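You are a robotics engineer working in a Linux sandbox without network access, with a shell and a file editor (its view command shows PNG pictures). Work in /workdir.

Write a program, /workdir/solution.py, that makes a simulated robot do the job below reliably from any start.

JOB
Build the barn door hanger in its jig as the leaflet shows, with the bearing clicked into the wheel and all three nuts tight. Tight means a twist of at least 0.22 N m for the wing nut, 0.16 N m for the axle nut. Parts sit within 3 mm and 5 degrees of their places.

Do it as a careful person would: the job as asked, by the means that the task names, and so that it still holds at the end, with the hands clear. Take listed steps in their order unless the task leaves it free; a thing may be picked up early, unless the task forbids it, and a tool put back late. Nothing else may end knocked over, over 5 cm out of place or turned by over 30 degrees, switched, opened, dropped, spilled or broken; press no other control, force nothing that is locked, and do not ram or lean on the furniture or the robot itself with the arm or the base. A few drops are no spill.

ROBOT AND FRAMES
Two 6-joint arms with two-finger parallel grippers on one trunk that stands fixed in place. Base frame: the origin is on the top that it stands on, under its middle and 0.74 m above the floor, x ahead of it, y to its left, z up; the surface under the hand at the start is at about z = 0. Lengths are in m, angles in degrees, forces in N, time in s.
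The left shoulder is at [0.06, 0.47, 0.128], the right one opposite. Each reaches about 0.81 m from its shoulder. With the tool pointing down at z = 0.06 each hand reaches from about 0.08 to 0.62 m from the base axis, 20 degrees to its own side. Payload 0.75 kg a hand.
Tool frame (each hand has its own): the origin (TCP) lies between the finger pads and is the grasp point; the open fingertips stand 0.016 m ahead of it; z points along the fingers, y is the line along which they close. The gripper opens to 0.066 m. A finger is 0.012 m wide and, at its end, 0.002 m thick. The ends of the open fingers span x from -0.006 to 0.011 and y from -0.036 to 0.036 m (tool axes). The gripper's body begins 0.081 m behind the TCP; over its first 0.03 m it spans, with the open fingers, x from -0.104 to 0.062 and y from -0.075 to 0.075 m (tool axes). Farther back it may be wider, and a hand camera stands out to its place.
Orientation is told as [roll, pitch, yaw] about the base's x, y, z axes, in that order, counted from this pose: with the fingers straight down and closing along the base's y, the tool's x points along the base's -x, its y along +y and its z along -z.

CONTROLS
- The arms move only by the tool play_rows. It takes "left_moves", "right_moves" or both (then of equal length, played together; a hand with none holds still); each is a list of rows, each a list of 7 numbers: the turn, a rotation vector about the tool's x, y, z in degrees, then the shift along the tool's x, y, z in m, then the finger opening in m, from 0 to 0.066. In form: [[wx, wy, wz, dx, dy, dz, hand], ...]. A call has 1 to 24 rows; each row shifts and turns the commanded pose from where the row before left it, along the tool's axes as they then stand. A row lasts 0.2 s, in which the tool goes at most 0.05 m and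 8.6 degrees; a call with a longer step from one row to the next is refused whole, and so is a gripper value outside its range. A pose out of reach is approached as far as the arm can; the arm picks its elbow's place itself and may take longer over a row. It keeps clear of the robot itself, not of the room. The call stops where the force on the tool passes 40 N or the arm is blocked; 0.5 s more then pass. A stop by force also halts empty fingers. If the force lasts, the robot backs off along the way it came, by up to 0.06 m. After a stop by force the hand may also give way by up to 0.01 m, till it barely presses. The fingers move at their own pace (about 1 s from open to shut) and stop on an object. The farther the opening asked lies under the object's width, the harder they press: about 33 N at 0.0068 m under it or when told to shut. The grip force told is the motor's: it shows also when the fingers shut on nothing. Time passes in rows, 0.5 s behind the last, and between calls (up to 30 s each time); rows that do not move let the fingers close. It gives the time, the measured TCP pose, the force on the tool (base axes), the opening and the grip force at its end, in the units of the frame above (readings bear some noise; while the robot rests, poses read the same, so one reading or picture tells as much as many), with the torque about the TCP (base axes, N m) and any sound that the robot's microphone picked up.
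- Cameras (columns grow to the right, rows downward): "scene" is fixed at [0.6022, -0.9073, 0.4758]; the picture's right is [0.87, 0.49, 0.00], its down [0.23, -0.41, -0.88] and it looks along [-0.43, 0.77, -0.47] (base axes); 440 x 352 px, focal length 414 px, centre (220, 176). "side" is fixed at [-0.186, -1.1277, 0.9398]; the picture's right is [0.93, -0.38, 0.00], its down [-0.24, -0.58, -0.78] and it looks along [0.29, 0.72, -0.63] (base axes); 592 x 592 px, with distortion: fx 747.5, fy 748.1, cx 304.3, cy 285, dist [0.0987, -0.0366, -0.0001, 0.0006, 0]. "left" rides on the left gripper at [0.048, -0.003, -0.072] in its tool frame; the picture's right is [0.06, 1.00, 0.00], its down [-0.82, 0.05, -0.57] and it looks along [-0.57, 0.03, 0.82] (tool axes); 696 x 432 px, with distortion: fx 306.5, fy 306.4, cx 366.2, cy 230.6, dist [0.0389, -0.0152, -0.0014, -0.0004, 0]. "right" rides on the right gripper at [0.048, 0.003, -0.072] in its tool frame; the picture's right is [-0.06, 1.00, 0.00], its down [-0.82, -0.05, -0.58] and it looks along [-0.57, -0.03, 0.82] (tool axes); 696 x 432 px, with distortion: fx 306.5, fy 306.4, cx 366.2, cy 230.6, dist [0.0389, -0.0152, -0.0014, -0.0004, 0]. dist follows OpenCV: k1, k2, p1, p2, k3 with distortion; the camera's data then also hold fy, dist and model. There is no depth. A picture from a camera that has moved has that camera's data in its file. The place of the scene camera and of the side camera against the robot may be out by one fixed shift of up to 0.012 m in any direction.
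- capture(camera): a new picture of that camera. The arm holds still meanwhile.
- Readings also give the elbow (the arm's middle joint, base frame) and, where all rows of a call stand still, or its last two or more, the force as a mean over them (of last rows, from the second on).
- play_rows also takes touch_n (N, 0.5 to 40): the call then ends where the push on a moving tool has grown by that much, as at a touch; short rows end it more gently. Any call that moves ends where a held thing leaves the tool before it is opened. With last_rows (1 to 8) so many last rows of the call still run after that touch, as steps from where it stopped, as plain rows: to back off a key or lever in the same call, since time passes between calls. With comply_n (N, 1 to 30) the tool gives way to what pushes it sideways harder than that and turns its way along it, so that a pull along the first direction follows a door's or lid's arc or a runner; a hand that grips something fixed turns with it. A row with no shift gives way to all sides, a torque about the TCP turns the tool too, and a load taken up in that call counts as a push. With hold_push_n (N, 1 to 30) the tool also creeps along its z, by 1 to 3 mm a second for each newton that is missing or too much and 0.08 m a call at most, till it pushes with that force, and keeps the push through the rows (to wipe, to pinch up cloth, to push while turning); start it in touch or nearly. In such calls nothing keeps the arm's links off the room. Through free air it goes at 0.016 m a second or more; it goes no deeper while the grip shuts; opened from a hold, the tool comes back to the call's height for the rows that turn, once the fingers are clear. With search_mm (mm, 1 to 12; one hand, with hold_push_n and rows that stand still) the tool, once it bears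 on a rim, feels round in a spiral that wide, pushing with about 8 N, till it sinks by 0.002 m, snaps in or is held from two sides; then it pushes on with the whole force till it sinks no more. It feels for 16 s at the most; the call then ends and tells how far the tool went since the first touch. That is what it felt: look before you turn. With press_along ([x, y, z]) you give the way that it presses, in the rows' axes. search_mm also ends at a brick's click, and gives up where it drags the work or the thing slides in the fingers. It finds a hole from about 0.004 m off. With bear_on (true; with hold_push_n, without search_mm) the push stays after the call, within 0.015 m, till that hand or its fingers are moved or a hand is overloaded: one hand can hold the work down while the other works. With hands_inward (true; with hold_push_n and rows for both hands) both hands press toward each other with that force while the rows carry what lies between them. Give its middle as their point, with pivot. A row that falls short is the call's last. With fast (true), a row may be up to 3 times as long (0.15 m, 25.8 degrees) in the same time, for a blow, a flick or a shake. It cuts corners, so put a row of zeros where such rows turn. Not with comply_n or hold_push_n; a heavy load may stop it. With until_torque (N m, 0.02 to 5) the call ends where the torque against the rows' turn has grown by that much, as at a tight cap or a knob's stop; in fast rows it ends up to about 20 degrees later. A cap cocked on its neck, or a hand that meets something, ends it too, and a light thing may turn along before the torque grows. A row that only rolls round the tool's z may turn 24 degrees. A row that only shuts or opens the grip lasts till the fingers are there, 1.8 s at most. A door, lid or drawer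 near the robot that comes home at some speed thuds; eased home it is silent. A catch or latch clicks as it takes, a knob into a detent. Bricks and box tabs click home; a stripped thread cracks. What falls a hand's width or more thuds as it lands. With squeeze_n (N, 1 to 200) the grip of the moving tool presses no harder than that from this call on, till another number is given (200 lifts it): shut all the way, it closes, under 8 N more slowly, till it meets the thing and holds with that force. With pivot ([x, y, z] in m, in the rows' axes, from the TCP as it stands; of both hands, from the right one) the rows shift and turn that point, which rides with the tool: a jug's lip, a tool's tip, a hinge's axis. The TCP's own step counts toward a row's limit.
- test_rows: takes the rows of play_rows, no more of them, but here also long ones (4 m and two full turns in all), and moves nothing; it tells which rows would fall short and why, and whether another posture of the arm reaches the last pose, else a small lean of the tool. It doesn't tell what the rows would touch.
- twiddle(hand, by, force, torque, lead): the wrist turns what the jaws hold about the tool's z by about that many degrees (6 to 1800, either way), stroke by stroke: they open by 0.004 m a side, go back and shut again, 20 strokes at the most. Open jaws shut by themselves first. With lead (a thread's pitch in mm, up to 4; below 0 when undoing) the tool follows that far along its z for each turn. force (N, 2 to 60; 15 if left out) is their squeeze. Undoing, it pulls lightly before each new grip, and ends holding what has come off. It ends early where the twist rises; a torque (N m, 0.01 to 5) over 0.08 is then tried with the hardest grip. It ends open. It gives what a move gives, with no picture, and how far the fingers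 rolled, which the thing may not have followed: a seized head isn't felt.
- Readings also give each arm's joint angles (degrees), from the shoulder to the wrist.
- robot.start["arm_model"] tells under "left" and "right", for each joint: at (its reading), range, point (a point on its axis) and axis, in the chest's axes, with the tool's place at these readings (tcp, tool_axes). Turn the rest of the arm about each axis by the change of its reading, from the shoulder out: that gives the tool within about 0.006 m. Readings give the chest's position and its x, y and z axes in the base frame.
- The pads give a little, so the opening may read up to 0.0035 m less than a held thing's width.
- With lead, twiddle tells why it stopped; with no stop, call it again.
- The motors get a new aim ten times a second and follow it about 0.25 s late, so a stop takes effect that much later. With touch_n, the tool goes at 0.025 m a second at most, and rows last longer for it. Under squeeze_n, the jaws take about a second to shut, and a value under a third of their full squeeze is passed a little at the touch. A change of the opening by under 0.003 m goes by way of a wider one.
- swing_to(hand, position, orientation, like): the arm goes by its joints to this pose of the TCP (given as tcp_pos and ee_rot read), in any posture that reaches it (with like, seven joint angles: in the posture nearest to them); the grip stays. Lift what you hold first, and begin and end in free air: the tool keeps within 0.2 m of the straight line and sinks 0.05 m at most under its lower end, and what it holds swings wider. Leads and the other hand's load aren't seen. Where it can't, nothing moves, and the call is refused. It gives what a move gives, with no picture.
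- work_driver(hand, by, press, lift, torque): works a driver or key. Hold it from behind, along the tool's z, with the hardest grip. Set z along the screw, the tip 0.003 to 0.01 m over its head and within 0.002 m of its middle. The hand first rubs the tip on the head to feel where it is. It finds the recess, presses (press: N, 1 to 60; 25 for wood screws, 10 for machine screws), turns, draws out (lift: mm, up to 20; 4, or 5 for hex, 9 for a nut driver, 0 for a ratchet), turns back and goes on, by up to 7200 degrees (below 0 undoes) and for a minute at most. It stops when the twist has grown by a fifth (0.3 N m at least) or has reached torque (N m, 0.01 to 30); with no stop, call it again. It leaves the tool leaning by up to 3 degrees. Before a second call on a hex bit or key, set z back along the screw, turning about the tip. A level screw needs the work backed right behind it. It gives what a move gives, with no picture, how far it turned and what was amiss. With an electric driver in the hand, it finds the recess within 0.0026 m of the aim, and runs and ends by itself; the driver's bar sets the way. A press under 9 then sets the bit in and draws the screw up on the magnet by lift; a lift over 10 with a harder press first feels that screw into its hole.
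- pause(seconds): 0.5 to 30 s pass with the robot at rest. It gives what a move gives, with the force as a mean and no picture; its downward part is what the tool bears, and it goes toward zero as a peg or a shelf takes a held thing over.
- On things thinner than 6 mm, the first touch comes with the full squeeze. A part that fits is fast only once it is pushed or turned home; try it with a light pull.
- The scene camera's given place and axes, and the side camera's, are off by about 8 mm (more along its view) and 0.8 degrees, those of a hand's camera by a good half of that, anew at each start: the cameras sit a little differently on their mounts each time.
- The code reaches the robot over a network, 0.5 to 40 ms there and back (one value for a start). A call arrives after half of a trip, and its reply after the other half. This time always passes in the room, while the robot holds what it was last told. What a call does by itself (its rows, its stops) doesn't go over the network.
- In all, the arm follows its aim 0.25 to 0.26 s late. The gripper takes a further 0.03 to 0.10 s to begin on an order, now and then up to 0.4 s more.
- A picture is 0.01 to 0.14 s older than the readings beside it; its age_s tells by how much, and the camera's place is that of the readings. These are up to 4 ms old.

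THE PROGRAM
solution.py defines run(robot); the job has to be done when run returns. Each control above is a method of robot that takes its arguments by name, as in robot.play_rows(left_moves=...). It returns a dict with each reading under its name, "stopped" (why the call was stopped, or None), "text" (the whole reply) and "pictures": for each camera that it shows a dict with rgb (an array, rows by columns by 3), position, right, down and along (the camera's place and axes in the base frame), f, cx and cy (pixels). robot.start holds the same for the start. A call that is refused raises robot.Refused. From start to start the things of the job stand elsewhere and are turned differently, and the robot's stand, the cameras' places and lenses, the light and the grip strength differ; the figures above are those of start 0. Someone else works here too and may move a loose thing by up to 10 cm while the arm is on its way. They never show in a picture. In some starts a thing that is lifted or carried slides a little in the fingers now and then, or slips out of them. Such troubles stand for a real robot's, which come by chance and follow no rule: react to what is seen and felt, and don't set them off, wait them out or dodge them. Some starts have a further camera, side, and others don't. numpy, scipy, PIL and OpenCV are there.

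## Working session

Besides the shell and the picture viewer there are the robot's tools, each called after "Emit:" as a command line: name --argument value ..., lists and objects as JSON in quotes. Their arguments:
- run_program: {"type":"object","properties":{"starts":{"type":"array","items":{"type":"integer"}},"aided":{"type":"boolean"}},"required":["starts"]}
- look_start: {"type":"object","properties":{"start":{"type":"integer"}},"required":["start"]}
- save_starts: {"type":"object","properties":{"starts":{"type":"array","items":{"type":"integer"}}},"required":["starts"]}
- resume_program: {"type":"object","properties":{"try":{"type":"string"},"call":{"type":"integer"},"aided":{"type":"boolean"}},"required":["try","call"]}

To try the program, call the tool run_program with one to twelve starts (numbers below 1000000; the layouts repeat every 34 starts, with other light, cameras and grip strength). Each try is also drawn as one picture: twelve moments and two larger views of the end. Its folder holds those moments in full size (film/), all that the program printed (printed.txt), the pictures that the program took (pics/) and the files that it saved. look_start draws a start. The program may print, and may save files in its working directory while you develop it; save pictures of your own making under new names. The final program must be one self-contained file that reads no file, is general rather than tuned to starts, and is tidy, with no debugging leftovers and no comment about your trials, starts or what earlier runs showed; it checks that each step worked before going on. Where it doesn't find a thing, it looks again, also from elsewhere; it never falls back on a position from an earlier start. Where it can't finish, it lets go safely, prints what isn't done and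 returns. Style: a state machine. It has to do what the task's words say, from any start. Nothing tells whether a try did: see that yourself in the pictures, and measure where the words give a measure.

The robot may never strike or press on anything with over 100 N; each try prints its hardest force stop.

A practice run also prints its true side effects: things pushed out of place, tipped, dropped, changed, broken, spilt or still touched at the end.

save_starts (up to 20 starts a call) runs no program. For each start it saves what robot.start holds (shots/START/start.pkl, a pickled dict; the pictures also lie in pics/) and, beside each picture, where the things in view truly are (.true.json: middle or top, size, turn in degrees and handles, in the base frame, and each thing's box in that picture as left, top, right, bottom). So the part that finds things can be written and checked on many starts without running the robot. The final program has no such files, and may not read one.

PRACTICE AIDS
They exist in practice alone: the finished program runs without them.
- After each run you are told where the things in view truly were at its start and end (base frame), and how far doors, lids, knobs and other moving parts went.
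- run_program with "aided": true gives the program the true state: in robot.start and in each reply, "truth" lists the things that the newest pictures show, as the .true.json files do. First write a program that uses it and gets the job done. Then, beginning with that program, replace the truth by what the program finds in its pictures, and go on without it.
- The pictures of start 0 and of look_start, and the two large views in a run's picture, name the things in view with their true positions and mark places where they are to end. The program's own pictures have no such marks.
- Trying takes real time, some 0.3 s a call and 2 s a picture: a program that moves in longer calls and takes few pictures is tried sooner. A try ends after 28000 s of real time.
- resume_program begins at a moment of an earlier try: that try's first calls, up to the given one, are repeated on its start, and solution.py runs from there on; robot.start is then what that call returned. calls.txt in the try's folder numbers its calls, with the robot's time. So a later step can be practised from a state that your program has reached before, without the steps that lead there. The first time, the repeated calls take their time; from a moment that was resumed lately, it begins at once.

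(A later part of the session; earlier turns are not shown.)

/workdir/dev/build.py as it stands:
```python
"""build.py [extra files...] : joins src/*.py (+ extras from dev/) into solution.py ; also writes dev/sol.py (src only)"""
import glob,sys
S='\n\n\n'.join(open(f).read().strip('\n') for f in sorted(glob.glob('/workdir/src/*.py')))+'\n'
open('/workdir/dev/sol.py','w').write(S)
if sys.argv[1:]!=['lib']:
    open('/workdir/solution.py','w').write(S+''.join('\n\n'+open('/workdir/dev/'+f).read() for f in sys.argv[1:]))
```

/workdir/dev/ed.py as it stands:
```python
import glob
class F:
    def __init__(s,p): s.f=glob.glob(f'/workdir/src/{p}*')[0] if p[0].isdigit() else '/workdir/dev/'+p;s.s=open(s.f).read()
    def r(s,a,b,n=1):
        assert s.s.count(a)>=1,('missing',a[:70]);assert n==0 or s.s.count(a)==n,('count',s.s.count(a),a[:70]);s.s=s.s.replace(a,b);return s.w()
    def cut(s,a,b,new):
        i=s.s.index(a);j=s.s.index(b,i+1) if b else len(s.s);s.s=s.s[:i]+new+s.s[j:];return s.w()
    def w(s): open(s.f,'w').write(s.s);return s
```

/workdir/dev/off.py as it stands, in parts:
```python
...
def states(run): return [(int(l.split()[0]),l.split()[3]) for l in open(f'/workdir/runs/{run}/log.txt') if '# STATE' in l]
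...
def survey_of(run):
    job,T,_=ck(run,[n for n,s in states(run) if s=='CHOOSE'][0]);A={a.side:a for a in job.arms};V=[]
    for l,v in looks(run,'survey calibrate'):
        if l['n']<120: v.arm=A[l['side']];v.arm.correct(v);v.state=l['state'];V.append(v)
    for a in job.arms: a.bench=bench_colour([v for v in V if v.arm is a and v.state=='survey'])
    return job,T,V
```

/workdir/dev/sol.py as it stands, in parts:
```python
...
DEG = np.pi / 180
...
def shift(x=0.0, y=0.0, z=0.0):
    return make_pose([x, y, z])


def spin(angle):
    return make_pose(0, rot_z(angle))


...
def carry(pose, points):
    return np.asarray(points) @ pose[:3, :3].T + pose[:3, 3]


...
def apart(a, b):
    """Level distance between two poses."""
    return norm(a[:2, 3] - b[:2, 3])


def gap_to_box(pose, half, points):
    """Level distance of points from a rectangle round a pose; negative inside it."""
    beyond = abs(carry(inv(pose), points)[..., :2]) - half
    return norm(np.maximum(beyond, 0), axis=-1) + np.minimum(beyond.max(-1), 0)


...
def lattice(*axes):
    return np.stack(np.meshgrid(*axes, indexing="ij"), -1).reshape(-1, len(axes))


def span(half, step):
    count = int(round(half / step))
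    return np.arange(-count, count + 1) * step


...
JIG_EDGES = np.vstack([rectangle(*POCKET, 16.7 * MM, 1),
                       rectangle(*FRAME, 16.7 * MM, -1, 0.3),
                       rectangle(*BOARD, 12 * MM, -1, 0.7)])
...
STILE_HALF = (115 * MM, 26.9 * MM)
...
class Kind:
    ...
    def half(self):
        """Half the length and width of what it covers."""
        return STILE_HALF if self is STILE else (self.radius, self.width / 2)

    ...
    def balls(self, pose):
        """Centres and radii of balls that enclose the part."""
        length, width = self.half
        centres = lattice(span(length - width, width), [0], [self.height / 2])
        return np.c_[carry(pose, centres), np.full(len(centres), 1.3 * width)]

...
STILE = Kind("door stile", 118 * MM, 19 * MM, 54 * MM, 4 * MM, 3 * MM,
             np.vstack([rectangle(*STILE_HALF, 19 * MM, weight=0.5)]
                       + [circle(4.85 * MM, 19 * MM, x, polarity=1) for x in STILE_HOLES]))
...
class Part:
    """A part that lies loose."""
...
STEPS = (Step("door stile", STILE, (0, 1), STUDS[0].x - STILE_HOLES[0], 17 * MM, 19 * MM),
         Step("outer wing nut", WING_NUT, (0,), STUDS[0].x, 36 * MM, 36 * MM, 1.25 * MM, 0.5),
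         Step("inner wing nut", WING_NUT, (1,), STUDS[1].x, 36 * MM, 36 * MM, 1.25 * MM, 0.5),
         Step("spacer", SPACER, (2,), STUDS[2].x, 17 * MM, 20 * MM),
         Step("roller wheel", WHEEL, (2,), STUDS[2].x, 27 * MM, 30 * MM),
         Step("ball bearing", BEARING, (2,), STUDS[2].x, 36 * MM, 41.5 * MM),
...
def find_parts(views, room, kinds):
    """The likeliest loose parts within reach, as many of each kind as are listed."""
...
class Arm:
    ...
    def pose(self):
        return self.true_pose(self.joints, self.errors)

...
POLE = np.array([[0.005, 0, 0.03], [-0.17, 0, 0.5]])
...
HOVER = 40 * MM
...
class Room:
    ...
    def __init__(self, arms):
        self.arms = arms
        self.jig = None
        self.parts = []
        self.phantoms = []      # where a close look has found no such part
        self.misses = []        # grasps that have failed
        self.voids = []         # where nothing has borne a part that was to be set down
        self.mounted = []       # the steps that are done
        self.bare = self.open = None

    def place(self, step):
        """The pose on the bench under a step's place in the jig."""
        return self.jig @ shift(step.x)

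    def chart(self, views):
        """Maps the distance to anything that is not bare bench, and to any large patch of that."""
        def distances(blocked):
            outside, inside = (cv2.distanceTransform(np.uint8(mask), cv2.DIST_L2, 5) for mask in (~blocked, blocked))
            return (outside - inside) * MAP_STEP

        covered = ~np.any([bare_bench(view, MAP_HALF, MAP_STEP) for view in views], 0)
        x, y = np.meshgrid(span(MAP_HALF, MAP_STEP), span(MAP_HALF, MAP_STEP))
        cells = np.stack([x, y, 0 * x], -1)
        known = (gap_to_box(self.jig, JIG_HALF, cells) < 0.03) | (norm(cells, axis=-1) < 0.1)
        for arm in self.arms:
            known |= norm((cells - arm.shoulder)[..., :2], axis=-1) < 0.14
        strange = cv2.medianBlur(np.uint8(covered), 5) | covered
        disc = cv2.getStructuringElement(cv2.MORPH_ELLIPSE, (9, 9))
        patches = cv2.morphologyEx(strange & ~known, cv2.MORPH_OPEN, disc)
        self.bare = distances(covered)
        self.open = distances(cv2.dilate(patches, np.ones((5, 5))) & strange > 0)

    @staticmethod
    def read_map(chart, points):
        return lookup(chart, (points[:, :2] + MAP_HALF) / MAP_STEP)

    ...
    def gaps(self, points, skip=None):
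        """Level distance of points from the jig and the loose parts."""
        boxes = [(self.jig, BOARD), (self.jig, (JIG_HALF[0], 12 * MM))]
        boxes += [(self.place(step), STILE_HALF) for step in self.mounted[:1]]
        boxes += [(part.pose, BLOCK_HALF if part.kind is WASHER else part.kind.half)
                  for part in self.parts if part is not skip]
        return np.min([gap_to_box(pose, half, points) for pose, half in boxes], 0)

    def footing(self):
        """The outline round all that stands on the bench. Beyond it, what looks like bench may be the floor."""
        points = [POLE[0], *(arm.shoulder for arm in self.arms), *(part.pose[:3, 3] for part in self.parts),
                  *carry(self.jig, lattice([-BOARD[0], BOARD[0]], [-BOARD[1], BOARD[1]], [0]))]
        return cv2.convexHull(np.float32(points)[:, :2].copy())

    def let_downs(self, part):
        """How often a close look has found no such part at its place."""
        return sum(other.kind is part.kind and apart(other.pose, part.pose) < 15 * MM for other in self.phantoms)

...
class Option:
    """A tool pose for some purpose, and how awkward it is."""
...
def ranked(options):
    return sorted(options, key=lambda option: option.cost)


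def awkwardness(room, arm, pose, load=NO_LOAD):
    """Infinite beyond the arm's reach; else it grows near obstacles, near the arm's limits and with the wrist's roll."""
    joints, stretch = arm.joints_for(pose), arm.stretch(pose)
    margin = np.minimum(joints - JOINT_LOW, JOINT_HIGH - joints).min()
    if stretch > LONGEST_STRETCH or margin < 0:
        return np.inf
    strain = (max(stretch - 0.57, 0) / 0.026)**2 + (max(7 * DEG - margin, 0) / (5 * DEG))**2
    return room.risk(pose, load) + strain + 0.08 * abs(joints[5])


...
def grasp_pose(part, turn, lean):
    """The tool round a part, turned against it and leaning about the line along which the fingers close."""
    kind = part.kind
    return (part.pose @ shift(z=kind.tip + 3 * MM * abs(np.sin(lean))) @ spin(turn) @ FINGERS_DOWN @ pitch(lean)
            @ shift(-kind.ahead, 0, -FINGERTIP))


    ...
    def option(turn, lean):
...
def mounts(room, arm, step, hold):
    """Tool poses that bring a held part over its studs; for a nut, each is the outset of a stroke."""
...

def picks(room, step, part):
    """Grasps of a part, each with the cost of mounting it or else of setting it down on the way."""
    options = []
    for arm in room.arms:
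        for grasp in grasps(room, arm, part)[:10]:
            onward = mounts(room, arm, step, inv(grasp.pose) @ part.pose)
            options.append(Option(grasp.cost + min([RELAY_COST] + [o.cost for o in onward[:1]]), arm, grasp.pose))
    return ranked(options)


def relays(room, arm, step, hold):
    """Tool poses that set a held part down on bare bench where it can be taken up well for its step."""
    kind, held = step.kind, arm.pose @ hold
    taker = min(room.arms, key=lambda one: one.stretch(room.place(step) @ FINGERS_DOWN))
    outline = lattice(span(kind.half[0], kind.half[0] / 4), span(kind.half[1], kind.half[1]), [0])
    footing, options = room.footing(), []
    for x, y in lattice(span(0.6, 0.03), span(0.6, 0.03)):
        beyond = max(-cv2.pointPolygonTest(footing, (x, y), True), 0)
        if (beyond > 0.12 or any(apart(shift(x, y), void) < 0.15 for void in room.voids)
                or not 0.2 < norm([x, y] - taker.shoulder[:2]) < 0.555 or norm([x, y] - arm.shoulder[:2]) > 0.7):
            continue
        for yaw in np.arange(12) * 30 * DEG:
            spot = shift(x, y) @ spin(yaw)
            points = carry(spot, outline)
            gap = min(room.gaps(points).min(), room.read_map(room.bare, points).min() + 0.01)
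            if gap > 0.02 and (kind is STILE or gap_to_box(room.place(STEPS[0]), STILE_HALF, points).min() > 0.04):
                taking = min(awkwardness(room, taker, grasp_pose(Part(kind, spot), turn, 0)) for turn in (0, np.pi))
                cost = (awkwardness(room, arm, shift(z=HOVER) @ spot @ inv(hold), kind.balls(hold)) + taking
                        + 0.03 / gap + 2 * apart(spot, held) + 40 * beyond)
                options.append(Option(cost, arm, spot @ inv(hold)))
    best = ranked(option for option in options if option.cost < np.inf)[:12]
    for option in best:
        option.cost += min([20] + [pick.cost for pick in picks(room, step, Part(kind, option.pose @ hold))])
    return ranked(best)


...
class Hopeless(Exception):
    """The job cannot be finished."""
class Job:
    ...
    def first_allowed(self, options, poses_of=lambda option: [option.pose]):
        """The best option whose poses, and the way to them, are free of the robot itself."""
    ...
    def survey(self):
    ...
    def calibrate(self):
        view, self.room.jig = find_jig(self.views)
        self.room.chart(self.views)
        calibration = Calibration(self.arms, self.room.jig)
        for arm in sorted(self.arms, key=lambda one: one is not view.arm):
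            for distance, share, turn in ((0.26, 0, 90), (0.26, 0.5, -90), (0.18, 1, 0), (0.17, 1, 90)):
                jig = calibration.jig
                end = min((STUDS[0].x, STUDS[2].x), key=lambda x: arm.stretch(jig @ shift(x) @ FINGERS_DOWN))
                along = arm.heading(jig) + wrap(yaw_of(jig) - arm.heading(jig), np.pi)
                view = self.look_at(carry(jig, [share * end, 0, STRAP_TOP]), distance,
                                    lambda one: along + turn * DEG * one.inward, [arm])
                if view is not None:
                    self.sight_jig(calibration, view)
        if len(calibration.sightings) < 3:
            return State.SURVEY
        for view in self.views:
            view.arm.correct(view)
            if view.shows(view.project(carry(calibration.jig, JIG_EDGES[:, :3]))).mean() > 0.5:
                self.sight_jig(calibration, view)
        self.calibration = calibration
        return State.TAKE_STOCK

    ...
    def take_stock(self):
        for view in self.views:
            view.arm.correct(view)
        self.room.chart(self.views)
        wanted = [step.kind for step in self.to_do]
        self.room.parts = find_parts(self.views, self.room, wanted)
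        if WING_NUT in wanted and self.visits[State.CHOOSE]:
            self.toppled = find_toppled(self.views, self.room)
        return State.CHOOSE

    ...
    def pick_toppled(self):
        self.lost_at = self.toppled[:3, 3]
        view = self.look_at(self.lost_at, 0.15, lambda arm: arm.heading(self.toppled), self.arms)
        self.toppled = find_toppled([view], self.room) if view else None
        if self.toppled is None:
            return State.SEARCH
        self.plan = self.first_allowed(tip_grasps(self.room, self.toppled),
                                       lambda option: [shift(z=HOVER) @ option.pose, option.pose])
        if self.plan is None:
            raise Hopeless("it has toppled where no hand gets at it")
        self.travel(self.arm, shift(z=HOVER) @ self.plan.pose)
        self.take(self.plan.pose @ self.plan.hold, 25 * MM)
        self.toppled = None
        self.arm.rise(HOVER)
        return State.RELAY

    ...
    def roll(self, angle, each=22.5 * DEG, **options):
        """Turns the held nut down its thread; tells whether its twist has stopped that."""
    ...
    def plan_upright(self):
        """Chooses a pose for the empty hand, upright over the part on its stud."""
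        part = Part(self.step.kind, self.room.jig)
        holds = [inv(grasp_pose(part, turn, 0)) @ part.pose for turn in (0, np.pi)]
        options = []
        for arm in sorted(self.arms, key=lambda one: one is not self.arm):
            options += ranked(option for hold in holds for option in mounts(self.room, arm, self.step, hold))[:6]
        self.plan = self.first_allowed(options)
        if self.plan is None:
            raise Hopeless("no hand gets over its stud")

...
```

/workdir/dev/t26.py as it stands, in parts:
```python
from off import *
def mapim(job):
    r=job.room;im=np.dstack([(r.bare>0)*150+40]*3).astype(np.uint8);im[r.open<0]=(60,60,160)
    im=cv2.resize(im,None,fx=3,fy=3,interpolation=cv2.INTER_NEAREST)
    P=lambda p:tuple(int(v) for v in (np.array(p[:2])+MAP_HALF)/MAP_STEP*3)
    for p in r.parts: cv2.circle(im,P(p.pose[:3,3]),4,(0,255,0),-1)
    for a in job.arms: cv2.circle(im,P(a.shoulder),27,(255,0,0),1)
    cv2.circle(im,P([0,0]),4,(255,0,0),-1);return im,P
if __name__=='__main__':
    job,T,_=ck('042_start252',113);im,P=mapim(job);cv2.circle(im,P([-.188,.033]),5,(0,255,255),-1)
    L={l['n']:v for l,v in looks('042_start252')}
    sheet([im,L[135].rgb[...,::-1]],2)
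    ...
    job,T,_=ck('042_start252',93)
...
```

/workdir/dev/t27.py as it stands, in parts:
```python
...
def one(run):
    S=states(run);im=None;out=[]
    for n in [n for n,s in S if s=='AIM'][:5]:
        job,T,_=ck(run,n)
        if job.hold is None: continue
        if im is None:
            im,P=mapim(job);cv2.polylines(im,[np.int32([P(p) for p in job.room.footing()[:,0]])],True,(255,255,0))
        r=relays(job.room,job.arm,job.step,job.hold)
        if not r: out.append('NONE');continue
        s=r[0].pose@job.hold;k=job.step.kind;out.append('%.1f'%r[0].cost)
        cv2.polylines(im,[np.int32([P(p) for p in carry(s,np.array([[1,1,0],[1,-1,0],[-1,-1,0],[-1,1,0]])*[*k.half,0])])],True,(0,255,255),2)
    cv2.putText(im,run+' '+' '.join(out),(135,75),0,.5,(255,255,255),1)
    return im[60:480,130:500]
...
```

View /workdir/dev/m.png

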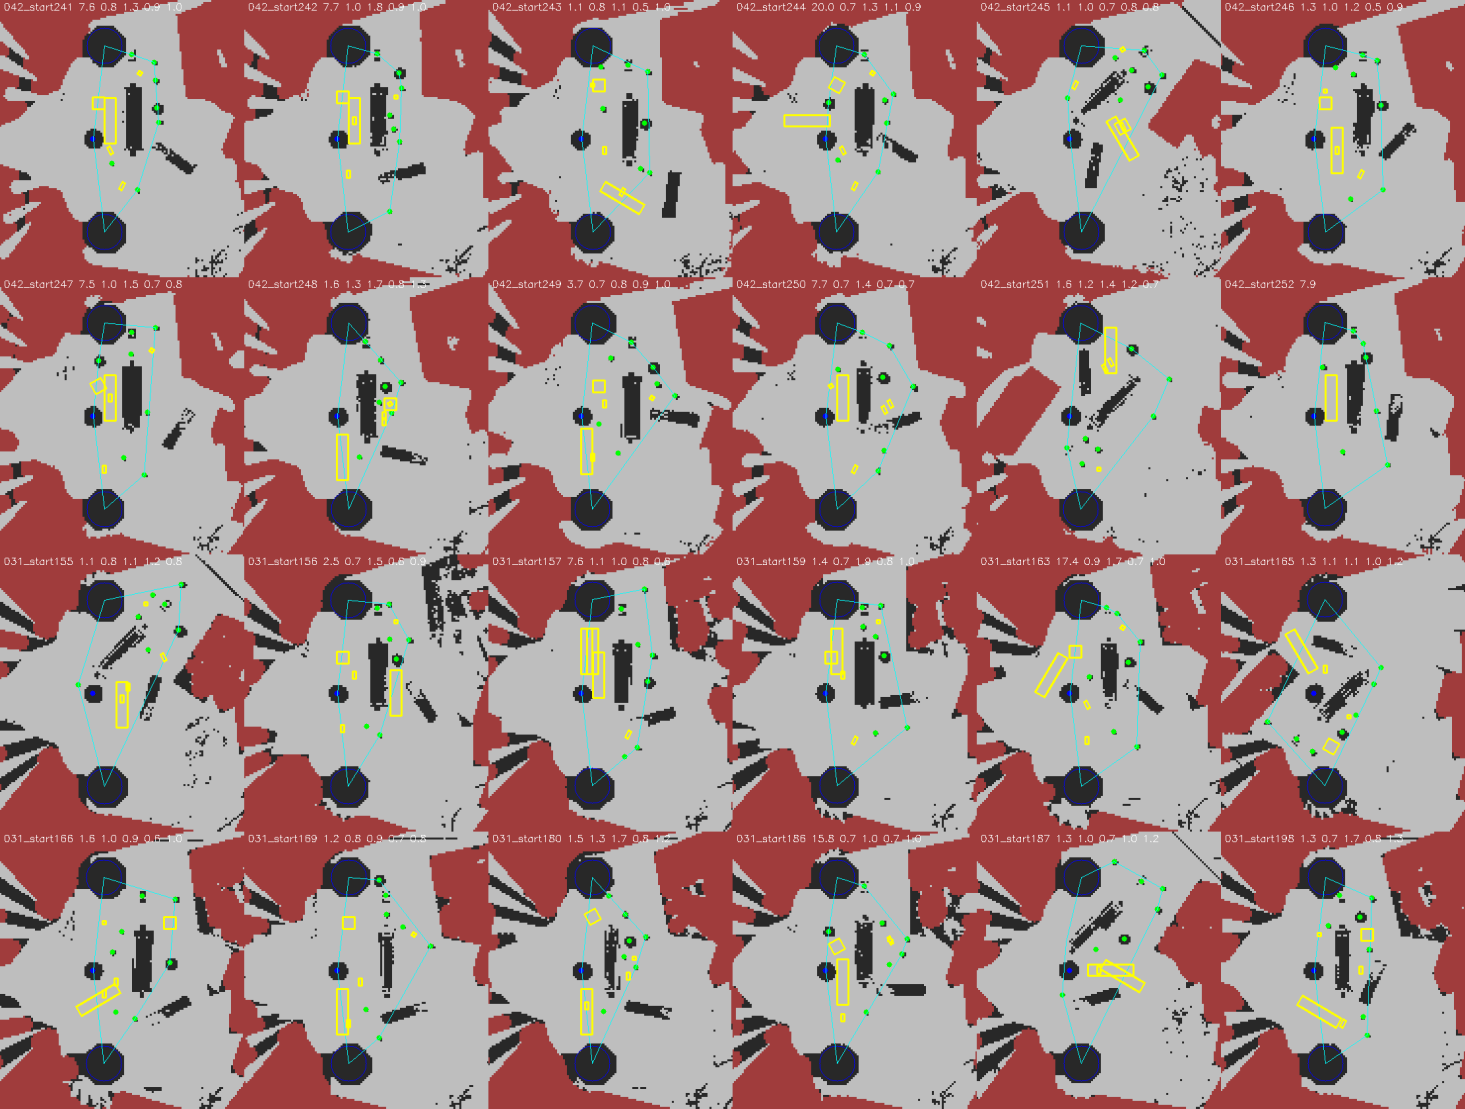

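```bash
cd /workdir/dev && cat > e4.py <<'E'
from ed import F
f=F('60')
f.r('''else it grows near obstacles, near the arm's limits and with the wrist's roll.''','''else it grows near obstacles, near its limits and with the wrist's roll.''')
f.cut('''    def footing(self):''','''    def let_downs(self, part):''','')
f.r('''        self.bare = self.open = None
''','''        self.bare = None        # map of the distance to anything unknown that is not bare bench
        self.open = None        # map of the distance to any large patch of that
        self.footing = None     # outline round what stands on the bench; beyond it, the floor may pass for bench
''')
f.r('''        """Maps the distance to anything that is not bare bench, and to any large patch of that."""
''','''        """Draws the maps from the pictures of a survey."""
''')
f.r('''        self.bare = distances(covered)
''','''        self.bare = distances(covered & (self.gaps(cells) > 0.025))
''')
f.r('''& strange > 0)
''','''& strange > 0)
        standing = [POLE[0], *(arm.shoulder for arm in self.arms), *(part.pose[:3, 3] for part in self.parts),
                    *carry(self.jig, JIG_EDGES[:, :3])]
        self.footing = cv2.convexHull(np.float32([point[:2] for point in standing]))
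''')
f.cut('''    taker = min(room.arms''','''    best = ranked(option for option in options if option.cost < np.inf)[:12]''','''    takers = [one for one in room.arms if upright_mounts(room, one, step)]
    outline = lattice(span(kind.half[0], kind.half[0] / 4), span(kind.half[1], kind.half[1]), [0])
    options = []
    for x, y in lattice(span(0.6, 0.03), span(0.6, 0.03)):
        beyond = max(-cv2.pointPolygonTest(room.footing, (x, y), True), 0)
        near = [taker for taker in takers if 0.2 < norm([x, y] - taker.shoulder[:2]) < 0.555]
        if not near or beyond > 0.09 or any(apart(shift(x, y), void) < 0.15 for void in room.voids):
            continue
        for yaw in np.arange(12) * 30 * DEG:
            spot = shift(x, y) @ spin(yaw)
            points = carry(spot, outline)
            gap = min(room.gaps(points).min(), room.read_map(room.bare, points).min() + 0.01)
            if gap > 0.02 and (kind is STILE or gap_to_box(room.place(STEPS[0]), STILE_HALF, points).min() > 0.04):
                taking = min(awkwardness(room, taker, grasp_pose(Part(kind, spot), turn, 0))
                             for taker, turn in product(near, (0, np.pi)))
                cost = (awkwardness(room, arm, shift(z=HOVER) @ spot @ inv(hold), kind.balls(hold)) + taking
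                        + 0.03 / gap + 2 * apart(spot, held) + 40 * beyond)
                options.append(Option(cost, arm, spot @ inv(hold)))
''')
f.r('''def picks(room, step, part):''','''def upright_mounts(room, arm, step):
    """The same for a part that is held straight from above."""
    part = Part(step.kind, np.eye(4))
    return ranked(option for turn in (0, np.pi) for option in mounts(room, arm, step, inv(grasp_pose(part, turn, 0))))


def picks(room, step, part):''')
f=F('70')
f.cut('''        part = Part(self.step.kind, self.room.jig)
''','''        if self.plan is None:
            raise Hopeless("no hand''','''        arms = sorted(self.arms, key=lambda one: one is not self.arm)
        options = [option for arm in arms for option in upright_mounts(self.room, arm, self.step)[:6]]
        self.plan = self.first_allowed(options)
''')
f.r('''        self.room.chart(self.views)
        wanted = [step.kind for step in self.to_do]
        self.room.parts = find_parts(self.views, self.room, wanted)
''','''        wanted = [step.kind for step in self.to_do]
        self.room.parts = find_parts(self.views, self.room, wanted)
        self.room.chart(self.views)
''')
f=F('t27.py')
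f.r('''    S=states(run);im=None;out=[]
''','''    S=states(run);im=None;out=[];j0,_,V=survey_of(run);j0.room.chart([v for v in V if v.state=='survey'])
''')
f.r('''        if im is None:''','''        job.room.bare,job.room.footing=j0.room.bare,j0.room.footing;t0=time.process_time()
        if im is None:''')
f.r('footing()','footing')
f.r("[:5]:","[:4]:")
f.r("    cv2.putText","    print(run,'%.0fs'%(time.process_time()-t0),end=' ');cv2.putText")
E
python3 e4.py && python3 lint.py && time python3 t27.py
```

```text
unused global run
undefined set()
042_start243 4s 042_start244 4s 042_start251 1s 042_start252 1s 031_start163 5s 031_start165 6s 042_start247 5s 042_start248 5s 042_start249 5s 042_start250 2s 031_start187 2s 031_start198 5s 042_start241 5s 042_start242 5s 031_start155 2s 031_start156 5s 031_start180 5s 031_start186 4s 042_start245 5s 042_start246 5s 031_start157 1s 031_start159 5s 031_start166 5s 031_start169 4s 
real	1m53.846s
user	3m43.014s
sys	0m1.156s
```

View /workdir/dev/m.png

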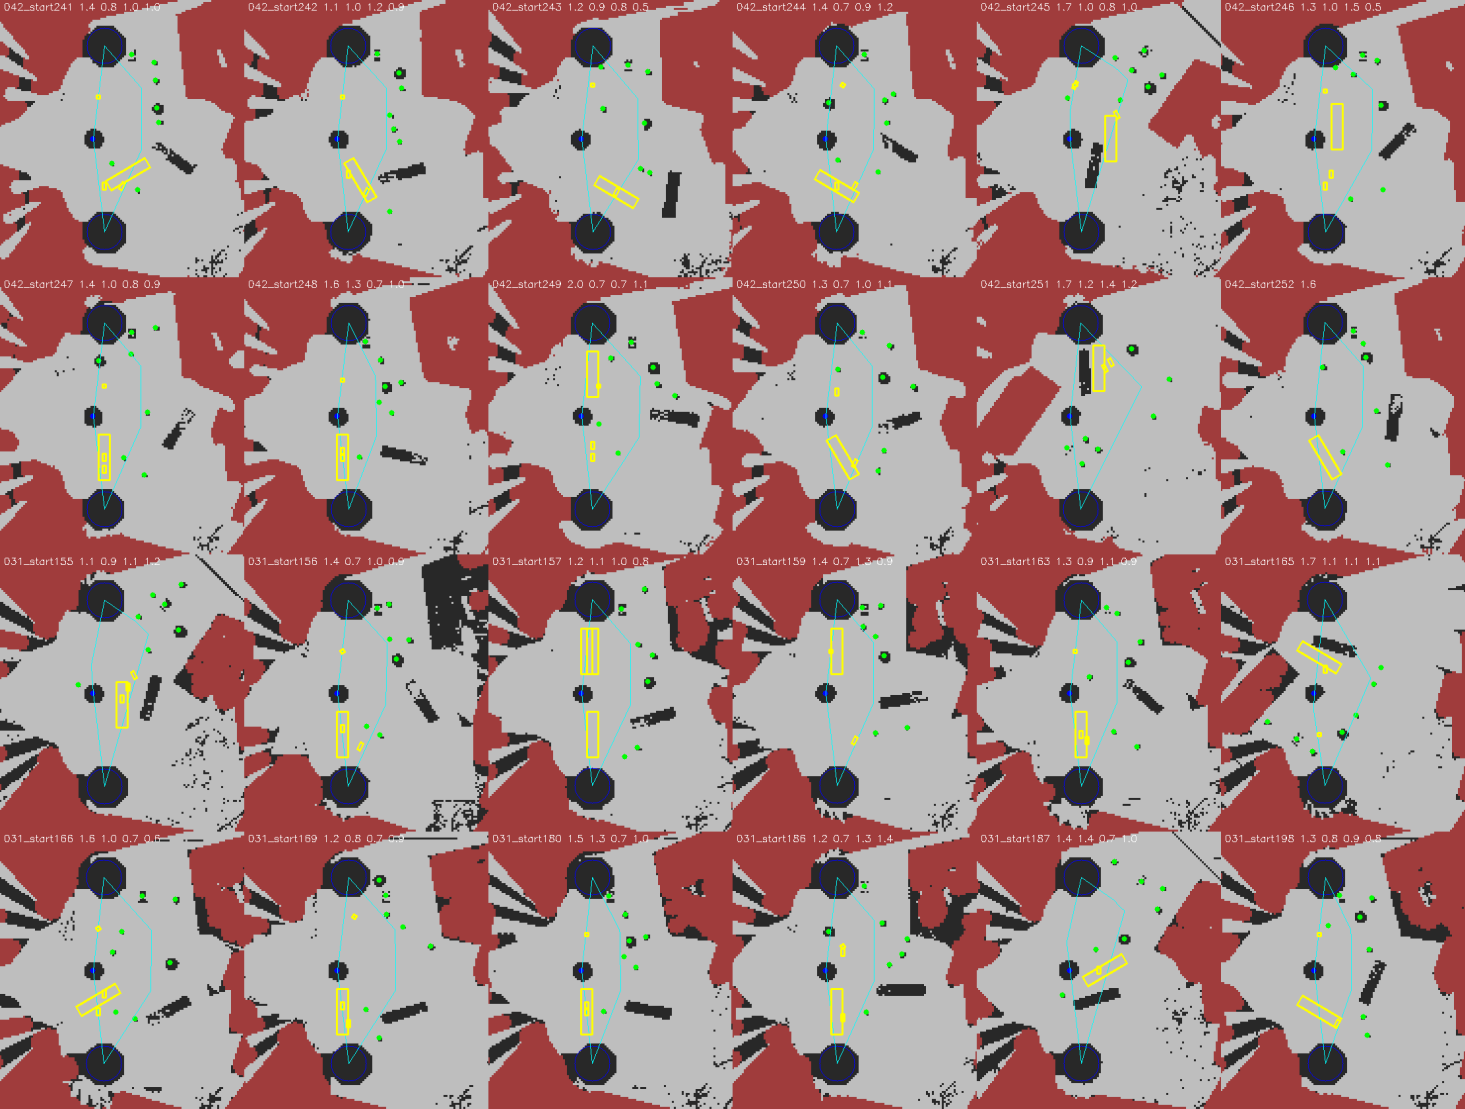

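```bash
cd /workdir/dev && python3 - <<'E'
from ed import F
F('fake.py').r("    return R\n","    R.footing=cv2.convexHull(np.float32([p[:2] for p in [POLE[0],*(a.shoulder for a in A),*(p.pose[:3,3] for p in R.parts),*carry(R.jig,JIG_EDGES[:,:3])]]))\n    return R\n")
E
(python3 fake.py $(seq 0 16) > f1.txt &  sleep 2; python3 fake.py $(seq 17 33) > f2.txt; wait); cat f1.txt f2.txt | cut -c1-130; cd ..; python3 dev/build.py h.py g.py
```

```text
0 l0.3 l0.2 l0.5 r0.0 r0.0 r0.0 r0.0 r0.3 s300 1s
1 l0.2 l0.3 l0.3 r0.0 r0.0 r1.8/20d r0.0 r0.2 s300 2s
2 l1.7/10d l0.2 r0.3 r0.0 r0.0 r0.0 r0.0 r0.2 s300 2s
3 l0.2 l0.2 l0.5 r0.0 r0.0 r0.0 r0.0 r0.2 s300 2s
4 l0.2 l0.2 l0.4 r0.0 r0.0 r0.1 r0.0 r0.9 s300 2s
5 l0.1 l0.2 l0.2 r3.6/30d r0.2 r0.0 r0.0 r0.4 s300 2s
6 l0.2 l0.2 l0.8 r0.0 r0.0 r0.0 r0.0 r0.2 s300 2s
7 r1.7/10d r0.2 r0.3 r0.0 r0.1 r0.1 r0.0 r0.3 s300 2s
8 l1.4/10d l0.2 l4.0>R1.2[0.12 0.06] r3.2/30d r0.0 r0.0 r0.0 r0.2 s300 4s
9 l0.0 l0.2 l0.4 NONE r0.0 r0.1 r0.0 r0.3 s300 1s
10 l0.2 l0.2 l0.3 r0.2 r0.0 r0.0 r1.6/10d r0.2 s300 2s
11 r2.6/10d l0.2 l3.8 r0.0 r0.0 r0.0 r0.0 r0.2 s300 2s
12 l0.2 l0.2 l0.4 r0.0 r0.0 r0.0 r0.0 r0.2 s300 2s
13 r0.1 r0.2 r4.9/10d>R0.6[0.39 0.03] l0.0 r0.2 l12.9 l0.1 l0.9 s180 5s
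14 l1.0 l0.2 l0.4 r0.0 r0.1 r0.0 r0.0 r0.2 s300 2s
15 l0.2 l0.2 r2.3 r0.0 r0.0 r0.0 r0.0 r0.2 s300 2s
16 l0.2 l0.2 r0.2 r0.4 r0.0 r0.0 r0.0 r0.3 s300 2s
17 l4.1>R1.0[0.21 0.06] r0.3 l4.2>R0.8[0.12 0.06] r0.0 r0.0 r0.0 r0.0 r0.3 s300 5s
18 l0.2 l0.2 l4.2>R1.1[0.12 0.06] r0.0 r0.0 r0.0 r0.0 r0.2 s300 3s
19 r0.3 r0.2 r7.9/30d>R1.0[ 0.18 -0.03] r0.0 r0.0 r0.1 r0.0 r0.2 s300 4s
20 l0.3 l0.2 l0.5 r0.1 r0.0 r0.0 r0.0 r0.2 s300 2s
21 l0.2 l0.2 l0.5 r0.1 r0.0 r0.1 r0.0 r0.2 s300 2s
22 r0.2 r0.3 l4.0>R0.7[0.15 0.06] r0.1 r0.0 r0.0 r0.0 r0.3 s300 4s
23 l0.1 l0.2 l0.4 r0.1 r0.0 r0.0 r0.9/10d r0.2 s300 1s
24 l0.2 l0.2 r0.2 r0.2 r0.7 r0.0 r0.9/10d r0.2 s300 2s
25 l0.1 l0.2 l0.5 r0.0 r1.5/10d r0.0 r0.0 r0.2 s300 2s
26 r0.2 r0.2 r0.2 l0.0 l0.1 l0.1 l0.1 l0.9 s180 2s
27 l0.1 l0.2 l0.4 r0.0 r0.0 r0.0 r0.0 r0.2 s300 2s
28 l0.1 l0.2 l0.2 r0.0 r0.0 r0.0 r2.0/20d r0.2 s300 2s
29 r0.2 r0.2 r1.2 l0.0 l0.1 l0.1 l0.1 l0.9 s180 2s
30 l0.2 l0.2 l0.2 r0.0 r0.0 r0.1 r0.0 r0.2 s300 2s
31 l0.1 l0.2 l6.0 r0.0 r0.0 r0.0 r0.0 r0.2 s300 2s
32 l2.5/10d l0.2 l0.2 r0.0 r0.0 r0.0 r0.0 r0.6 s300 2s
33 l0.1 l0.2 l0.2 r0.1 r0.0 r0.0 r0.0 r0.2 s300 2s
```

Emit:
run_program --starts '[252,253,255,256,257,258,259,260,261,262,263,264]'

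```text
start 252: the program ran to its end; ended at 704 s after 584 calls; force stops 0; side effects: none; picture: runs/043_start252/film.png
truly, at the start (base frame, m): door stile middle [0.399, 0.003, 0.01], turned -84.0 degrees; spacer middle [0.245, -0.364, 0.005], turned 28.0 degrees; roller wheel middle [0.261, -0.293, 0.008], turned -93.0 degrees; washer middle [0.195, -0.425, 0.015], turned -90.0 degrees; wing nut middle [0.146, 0.181, 0.01], turned -112.0 degrees; wing nut middle [0.374, 0.246, 0.01], turned -18.0 degrees; ball bearing middle [0.314, -0.026, 0.005], turned 103.0 degrees; axle nut middle [0.04, -0.244, 0.007], turned -1.0 degrees; hanger strap middle [0.195, -0.099, 0.039], turned -90.0 degrees; leaflet middle [0.524, -0.428, 0.133], turned -99.0 degrees
truly, at the end (base frame, m): door stile middle [0.196, -0.014, 0.026], turned -90.0 degrees; spacer middle [0.195, -0.206, 0.022], turned 61.0 degrees; roller wheel middle [0.194, -0.205, 0.035], turned -151.0 degrees; washer middle [0.194, -0.206, 0.047], turned -27.0 degrees; wing nut middle [0.195, -0.075, 0.046], turned 18.0 degrees; wing nut middle [0.195, 0.005, 0.046], turned 6.0 degrees; ball bearing middle [0.194, -0.205, 0.041], turned 105.0 degrees; axle nut middle [0.195, -0.206, 0.056], turned 120.0 degrees; leaflet middle [0.524, -0.428, 0.133], turned -99.0 degrees
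door stile: done
outer wing nut: done
inner wing nut: done
spacer: done
roller wheel: done
ball bearing: done
washer: done
axle nut: done
the hanger is built

start 253: the program ran to its end; ended at 760 s after 580 calls; force stops 0; side effects: none; picture: runs/043_start253/film.png
truly, at the start (base frame, m): door stile middle [0.363, 0.112, 0.01], turned 90.0 degrees; spacer middle [0.282, -0.031, 0.005], turned 104.0 degrees; roller wheel middle [0.289, -0.258, 0.008], turned 77.0 degrees; washer middle [0.195, -0.425, 0.015], turned -90.0 degrees; wing nut middle [0.418, 0.295, 0.01], turned 16.0 degrees; wing nut middle [0.093, 0.054, 0.01], turned 157.0 degrees; ball bearing middle [0.371, -0.168, 0.005], turned 116.0 degrees; axle nut middle [0.325, -0.338, 0.007], turned -21.0 degrees; hanger strap middle [0.195, -0.099, 0.039], turned -90.0 degrees; leaflet middle [0.529, -0.441, 0.133], turned -99.0 degrees
truly, at the end (base frame, m): door stile middle [0.196, -0.015, 0.026], turned -90.0 degrees; spacer middle [0.194, -0.206, 0.022], turned 104.0 degrees; roller wheel middle [0.195, -0.205, 0.035], turned 110.0 degrees; washer middle [0.194, -0.206, 0.047], turned -26.0 degrees; wing nut middle [0.195, 0.005, 0.046], turned 2.0 degrees; wing nut middle [0.195, -0.075, 0.046], turned -30.0 degrees; ball bearing middle [0.195, -0.205, 0.041], turned 133.0 degrees; axle nut middle [0.194, -0.206, 0.056], turned 166.0 degrees; leaflet middle [0.529, -0.441, 0.133], turned -99.0 degrees
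door stile: done
outer wing nut: done
inner wing nut: done
spacer: done
roller wheel: done
ball bearing: done
washer: done
axle nut: done
the hanger is built

start 255: the program ran to its end; ended at 820 s after 653 calls; force stops 0; side effects: none; picture: runs/043_start255/film.png
truly, at the start (base frame, m): door stile middle [0.139, 0.145, 0.01], turned 164.0 degrees; spacer middle [0.477, -0.409, 0.005], turned 156.0 degrees; roller wheel middle [0.282, -0.151, 0.008], turned -46.0 degrees; washer middle [0.37, -0.444, 0.015], turned -49.0 degrees; wing nut middle [0.14, -0.102, 0.01], turned 44.0 degrees; wing nut middle [-0.026, 0.125, 0.01], turned 101.0 degrees; ball bearing middle [0.233, -0.544, 0.005], turned 0.0 degrees; axle nut middle [0.451, -0.301, 0.007], turned -34.0 degrees; hanger strap middle [0.137, -0.215, 0.039], turned -45.0 degrees; leaflet middle [0.621, -0.229, 0.133], turned -57.0 degrees
truly, at the end (base frame, m): door stile middle [0.078, -0.156, 0.026], turned -44.0 degrees; spacer middle [0.212, -0.29, 0.022], turned -166.0 degrees; roller wheel middle [0.212, -0.29, 0.035], turned -54.0 degrees; washer middle [0.212, -0.291, 0.047], turned -47.0 degrees; wing nut middle [0.064, -0.141, 0.046], turned 164.0 degrees; wing nut middle [0.12, -0.198, 0.046], turned -12.0 degrees; ball bearing middle [0.212, -0.29, 0.041], turned 64.0 degrees; axle nut middle [0.212, -0.291, 0.056], turned -164.0 degrees
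door stile: done
outer wing nut: done
inner wing nut: done
spacer: done
roller wheel: done
grasp: the ball bearing has slipped
ball bearing: done
washer: done
axle nut: done
the hanger is built

start 256: the program ran to its end; ended at 744 s after 592 calls; force stops 0; side effects: none; picture: runs/043_start256/film.png
truly, at the start (base frame, m): door stile middle [0.414, 0.184, 0.01], turned -145.0 degrees; spacer middle [0.293, -0.377, 0.005], turned -94.0 degrees; roller wheel middle [0.379, -0.291, 0.008], turned 43.0 degrees; washer middle [0.245, -0.425, 0.015], turned -90.0 degrees; wing nut middle [0.306, 0.051, 0.01], turned 114.0 degrees; wing nut middle [0.05, 0.195, 0.01], turned -84.0 degrees; ball bearing middle [0.099, -0.207, 0.005], turned -79.0 degrees; axle nut middle [0.42, -0.112, 0.007], turned 1.0 degrees; hanger strap middle [0.245, -0.099, 0.039], turned -90.0 degrees; leaflet middle [0.598, -0.422, 0.133], turned -101.0 degrees
truly, at the end (base frame, m): door stile middle [0.246, -0.015, 0.026], turned -91.0 degrees; spacer middle [0.244, -0.205, 0.022], turned -56.0 degrees; roller wheel middle [0.245, -0.206, 0.035], turned 66.0 degrees; washer middle [0.244, -0.206, 0.047], turned 0.0 degrees; wing nut middle [0.245, -0.075, 0.046], turned -38.0 degrees; wing nut middle [0.245, 0.005, 0.046], turned 11.0 degrees; ball bearing middle [0.245, -0.206, 0.041], turned -100.0 degrees; axle nut middle [0.245, -0.206, 0.056], turned 161.0 degrees; leaflet middle [0.598, -0.422, 0.133], turned -101.0 degrees
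door stile: done
outer wing nut: done
inner wing nut: done
spacer: done
roller wheel: done
ball bearing: done
washer: done
axle nut: done
the hanger is built

start 257: the program ran to its end; ended at 749 s after 580 calls; force stops 0; side effects: none; picture: runs/043_start257/film.png
truly, at the start (base frame, m): door stile middle [0.286, 0.02, 0.01], turned 107.0 degrees; spacer middle [0.307, -0.496, 0.005], turned 165.0 degrees; roller wheel middle [0.438, -0.313, 0.008], turned -176.0 degrees; washer middle [0.368, -0.445, 0.015], turned -45.0 degrees; wing nut middle [0.281, -0.214, 0.01], turned 48.0 degrees; wing nut middle [-0.073, -0.039, 0.01], turned 49.0 degrees; ball bearing middle [0.234, -0.384, 0.005], turned 142.0 degrees; axle nut middle [0.453, -0.544, 0.007], turned 101.0 degrees; hanger strap middle [0.137, -0.215, 0.039], turned -45.0 degrees; leaflet middle [0.595, -0.176, 0.133], turned -55.0 degrees
truly, at the end (base frame, m): door stile middle [0.077, -0.155, 0.026], turned -45.0 degrees; spacer middle [0.212, -0.29, 0.022], turned -126.0 degrees; roller wheel middle [0.213, -0.291, 0.035], turned -127.0 degrees; washer middle [0.212, -0.291, 0.047], turned -40.0 degrees; wing nut middle [0.064, -0.141, 0.046], turned 168.0 degrees; wing nut middle [0.12, -0.198, 0.046], turned -24.0 degrees; ball bearing middle [0.213, -0.291, 0.041], turned 118.0 degrees; axle nut middle [0.212, -0.291, 0.056], turned -46.0 degrees
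door stile: done
outer wing nut: done
inner wing nut: done
spacer: done
roller wheel: done
ball bearing: done
washer: done
axle nut: done
the hanger is built

start 258: the program ran to its end; ended at 702 s after 567 calls; force stops 0; side effects: none; picture: runs/043_start258/film.png
truly, at the start (base frame, m): door stile middle [0.42, 0.035, 0.01], turned -124.0 degrees; spacer middle [0.26, -0.272, 0.005], turned 124.0 degrees; roller wheel middle [0.295, -0.172, 0.008], turned -104.0 degrees; washer middle [0.195, -0.425, 0.015], turned -90.0 degrees; wing nut middle [0.15, 0.169, 0.01], turned 44.0 degrees; wing nut middle [0.218, 0.21, 0.01], turned -149.0 degrees; ball bearing middle [0.254, -0.449, 0.005], turned -77.0 degrees; axle nut middle [0.358, -0.27, 0.007], turned 110.0 degrees; leaflet middle [0.537, -0.448, 0.133], turned -98.0 degrees; hanger strap middle [0.195, -0.099, 0.039], turned -90.0 degrees
truly, at the end (base frame, m): door stile middle [0.196, -0.015, 0.026], turned -91.0 degrees; spacer middle [0.195, -0.205, 0.022], turned 82.0 degrees; roller wheel middle [0.195, -0.205, 0.035], turned -88.0 degrees; washer middle [0.195, -0.206, 0.047], turned -27.0 degrees; wing nut middle [0.195, 0.005, 0.046], turned -176.0 degrees; wing nut middle [0.195, -0.075, 0.046], turned -139.0 degrees; ball bearing middle [0.195, -0.205, 0.041], turned -15.0 degrees; axle nut middle [0.195, -0.206, 0.056], turned -60.0 degrees; leaflet middle [0.537, -0.448, 0.133], turned -98.0 degrees
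door stile: done
outer wing nut: done
inner wing nut: done
spacer: done
roller wheel: done
ball bearing: done
washer: done
axle nut: done
the hanger is built

start 259: the program ran to its end; ended at 682 s after 575 calls; force stops 0; side effects: none; picture: runs/043_start259/film.png
truly, at the start (base frame, m): door stile middle [0.35, 0.12, 0.01], turned 164.0 degrees; spacer middle [0.283, -0.248, 0.005], turned -67.0 degrees; roller wheel middle [0.334, -0.061, 0.008], turned 163.0 degrees; washer middle [0.195, -0.425, 0.015], turned -90.0 degrees; wing nut middle [0.279, 0.272, 0.01], turned 12.0 degrees; wing nut middle [0.218, 0.315, 0.01], turned -146.0 degrees; ball bearing middle [0.312, -0.524, 0.005], turned -108.0 degrees; axle nut middle [0.357, -0.195, 0.007], turned 153.0 degrees; leaflet middle [0.519, -0.445, 0.133], turned -96.0 degrees; hanger strap middle [0.195, -0.099, 0.039], turned -90.0 degrees
truly, at the end (base frame, m): door stile middle [0.194, -0.014, 0.026], turned -90.0 degrees; spacer middle [0.283, -0.248, 0.005], turned -67.0 degrees; roller wheel middle [0.334, -0.061, 0.008], turned 163.0 degrees; washer middle [0.195, -0.425, 0.015], turned -90.0 degrees; wing nut middle [0.195, 0.005, 0.046], turned -18.0 degrees; wing nut middle [0.195, -0.075, 0.046], turned -152.0 degrees; ball bearing middle [0.312, -0.524, 0.005], turned -108.0 degrees; axle nut middle [0.357, -0.195, 0.007], turned 153.0 degrees; leaflet middle [0.519, -0.445, 0.133], turned -96.0 degrees
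grasp: the door stile has slipped
door stile: done
outer wing nut: done
inner wing nut: done
giving up at the spacer: too many tries to survey
not done: spacer, roller wheel, ball bearing, washer, axle nut

start 260: the program ran to its end; ended at 883 s after 670 calls; force stops 0; side effects: none; picture: runs/043_start260/film.png
truly, at the start (base frame, m): door stile middle [0.227, -0.121, 0.01], turned -48.0 degrees; spacer middle [0.389, -0.209, 0.005], turned -16.0 degrees; roller wheel middle [0.345, -0.264, 0.008], turned -44.0 degrees; washer middle [0.368, -0.445, 0.015], turned -45.0 degrees; wing nut middle [0.073, 0.151, 0.01], turned 29.0 degrees; wing nut middle [0.217, 0.073, 0.01], turned 76.0 degrees; ball bearing middle [0.272, -0.437, 0.005], turned -62.0 degrees; axle nut middle [0.525, -0.391, 0.007], turned 109.0 degrees; hanger strap middle [0.137, -0.215, 0.039], turned -45.0 degrees; leaflet middle [0.639, -0.229, 0.133], turned -53.0 degrees
truly, at the end (base frame, m): door stile middle [0.078, -0.154, 0.026], turned -45.0 degrees; spacer middle [0.213, -0.291, 0.022], turned -57.0 degrees; roller wheel middle [0.213, -0.29, 0.035], turned -24.0 degrees; washer middle [0.213, -0.291, 0.047], turned -39.0 degrees; wing nut middle [0.12, -0.198, 0.046], turned 158.0 degrees; wing nut middle [0.064, -0.141, 0.046], turned 166.0 degrees; ball bearing middle [0.213, -0.29, 0.041], turned -26.0 degrees; axle nut middle [0.213, -0.29, 0.056], turned -37.0 degrees
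door stile: done
grasp: the wing nut has slipped
outer wing nut: done
inner wing nut: done
spacer: done
roller wheel: done
ball bearing: done
washer: done
axle nut: done
the hanger is built

start 261: the program ran to its end; ended at 702 s after 582 calls; force stops 0; side effects: none; picture: runs/043_start261/film.png
truly, at the start (base frame, m): door stile middle [0.389, 0.03, 0.01], turned -10.0 degrees; spacer middle [0.255, -0.284, 0.005], turned 26.0 degrees; roller wheel middle [0.298, -0.186, 0.008], turned -94.0 degrees; washer middle [0.189, -0.427, 0.015], turned -91.0 degrees; wing nut middle [0.412, 0.176, 0.01], turned -48.0 degrees; wing nut middle [0.253, 0.205, 0.01], turned 129.0 degrees; ball bearing middle [0.28, -0.438, 0.005], turned -120.0 degrees; axle nut middle [0.19, -0.332, 0.007], turned -157.0 degrees; leaflet middle [0.499, -0.429, 0.133], turned -90.0 degrees; hanger strap middle [0.195, -0.099, 0.039], turned -90.0 degrees
truly, at the end (base frame, m): door stile middle [0.196, -0.016, 0.026], turned -91.0 degrees; spacer middle [0.194, -0.206, 0.022], turned 15.0 degrees; roller wheel middle [0.194, -0.206, 0.035], turned -78.0 degrees; washer middle [0.194, -0.206, 0.047], turned -46.0 degrees; wing nut middle [0.195, -0.075, 0.046], turned 48.0 degrees; wing nut middle [0.195, 0.005, 0.046], turned -177.0 degrees; ball bearing middle [0.194, -0.206, 0.041], turned -58.0 degrees; axle nut middle [0.194, -0.206, 0.056], turned -3.0 degrees; leaflet middle [0.499, -0.429, 0.133], turned -90.0 degrees
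door stile: done
outer wing nut: done
inner wing nut: done
spacer: done
roller wheel: done
ball bearing: done
washer: done
axle nut: done
the hanger is built

start 262: the program ran to its end; ended at 707 s after 569 calls; force stops 0; side effects: none; picture: runs/043_start262/film.png
truly, at the start (base frame, m): door stile middle [0.15, 0.264, 0.01], turned 92.0 degrees; spacer middle [0.367, -0.457, 0.005], turned 65.0 degrees; roller wheel middle [0.05, -0.33, 0.008], turned 2.0 degrees; washer middle [0.187, -0.425, 0.015], turned -93.0 degrees; wing nut middle [0.305, -0.102, 0.01], turned -165.0 degrees; wing nut middle [0.241, 0.289, 0.01], turned -30.0 degrees; ball bearing middle [0.314, -0.153, 0.005], turned -27.0 degrees; axle nut middle [0.282, -0.484, 0.007], turned 99.0 degrees; hanger strap middle [0.195, -0.099, 0.039], turned -90.0 degrees; leaflet middle [0.53, -0.465, 0.133], turned -101.0 degrees
truly, at the end (base frame, m): door stile middle [0.196, -0.014, 0.026], turned -90.0 degrees; spacer middle [0.194, -0.206, 0.022], turned 23.0 degrees; roller wheel middle [0.195, -0.206, 0.035], turned -26.0 degrees; washer middle [0.194, -0.206, 0.047], turned -29.0 degrees; wing nut middle [0.195, -0.075, 0.046], turned -34.0 degrees; wing nut middle [0.195, 0.005, 0.046], turned 4.0 degrees; ball bearing middle [0.195, -0.206, 0.041], turned -12.0 degrees; axle nut middle [0.194, -0.206, 0.056], turned -48.0 degrees; leaflet middle [0.53, -0.465, 0.133], turned -101.0 degrees
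door stile: done
outer wing nut: done
inner wing nut: done
spacer: done
roller wheel: done
ball bearing: done
washer: done
axle nut: done
the hanger is built

start 263: the program ran to its end; ended at 714 s after 595 calls; force stops 0; side effects: none; picture: runs/043_start263/film.png
truly, at the start (base frame, m): door stile middle [0.322, 0.086, 0.01], turned -85.0 degrees; spacer middle [0.312, -0.061, 0.005], turned 161.0 degrees; roller wheel middle [0.418, 0.033, 0.008], turned 8.0 degrees; washer middle [0.195, -0.425, 0.015], turned -90.0 degrees; wing nut middle [0.293, 0.319, 0.01], turned 29.0 degrees; wing nut middle [0.165, 0.189, 0.01], turned 22.0 degrees; ball bearing middle [0.296, -0.254, 0.005], turned -106.0 degrees; axle nut middle [0.285, -0.351, 0.007], turned 15.0 degrees; hanger strap middle [0.195, -0.099, 0.039], turned -90.0 degrees; leaflet middle [0.541, -0.448, 0.133], turned -102.0 degrees
truly, at the end (base frame, m): door stile middle [0.196, -0.016, 0.026], turned -91.0 degrees; spacer middle [0.195, -0.206, 0.022], turned 166.0 degrees; roller wheel middle [0.194, -0.205, 0.035], turned 12.0 degrees; washer middle [0.195, -0.206, 0.047], turned -27.0 degrees; wing nut middle [0.195, 0.005, 0.046], turned 1.0 degrees; wing nut middle [0.195, -0.075, 0.046], turned 168.0 degrees; ball bearing middle [0.194, -0.205, 0.041], turned -96.0 degrees; axle nut middle [0.194, -0.206, 0.056], turned -154.0 degrees; leaflet middle [0.541, -0.448, 0.133], turned -102.0 degrees
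door stile: done
outer wing nut: done
inner wing nut: done
spacer: done
roller wheel: done
ball bearing: done
washer: done
axle nut: done
the hanger is built

start 264: the program ran to its end; ended at 783 s after 646 calls; force stops 0; side effects: none; picture: runs/043_start264/film.png
truly, at the start (base frame, m): door stile middle [0.129, -0.188, 0.01], turned 119.0 degrees; spacer middle [-0.092, 0.363, 0.005], turned -141.0 degrees; roller wheel middle [0.066, 0.189, 0.008], turned 145.0 degrees; washer middle [-0.085, 0.233, 0.015], turned 135.0 degrees; wing nut middle [0.407, -0.309, 0.01], turned -7.0 degrees; wing nut middle [0.372, -0.106, 0.01], turned 50.0 degrees; ball bearing middle [0.27, 0.14, 0.005], turned -118.0 degrees; axle nut middle [-0.139, 0.168, 0.007], turned 157.0 degrees; hanger strap middle [0.146, 0.003, 0.039], turned 135.0 degrees
truly, at the end (base frame, m): door stile middle [0.204, -0.056, 0.026], turned 135.0 degrees; spacer middle [0.07, 0.08, 0.022], turned -74.0 degrees; roller wheel middle [0.07, 0.08, 0.035], turned -133.0 degrees; washer middle [0.07, 0.08, 0.047], turned -96.0 degrees; wing nut middle [0.163, -0.014, 0.046], turned 155.0 degrees; wing nut middle [0.219, -0.07, 0.046], turned 143.0 degrees; ball bearing middle [0.07, 0.08, 0.041], turned -67.0 degrees; axle nut middle [0.07, 0.079, 0.056], turned -12.0 degrees
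door stile: done
outer wing nut: done
inner wing nut: done
spacer: done
roller wheel: done
ball bearing: done
washer: done
axle nut: done
the hanger is built
```

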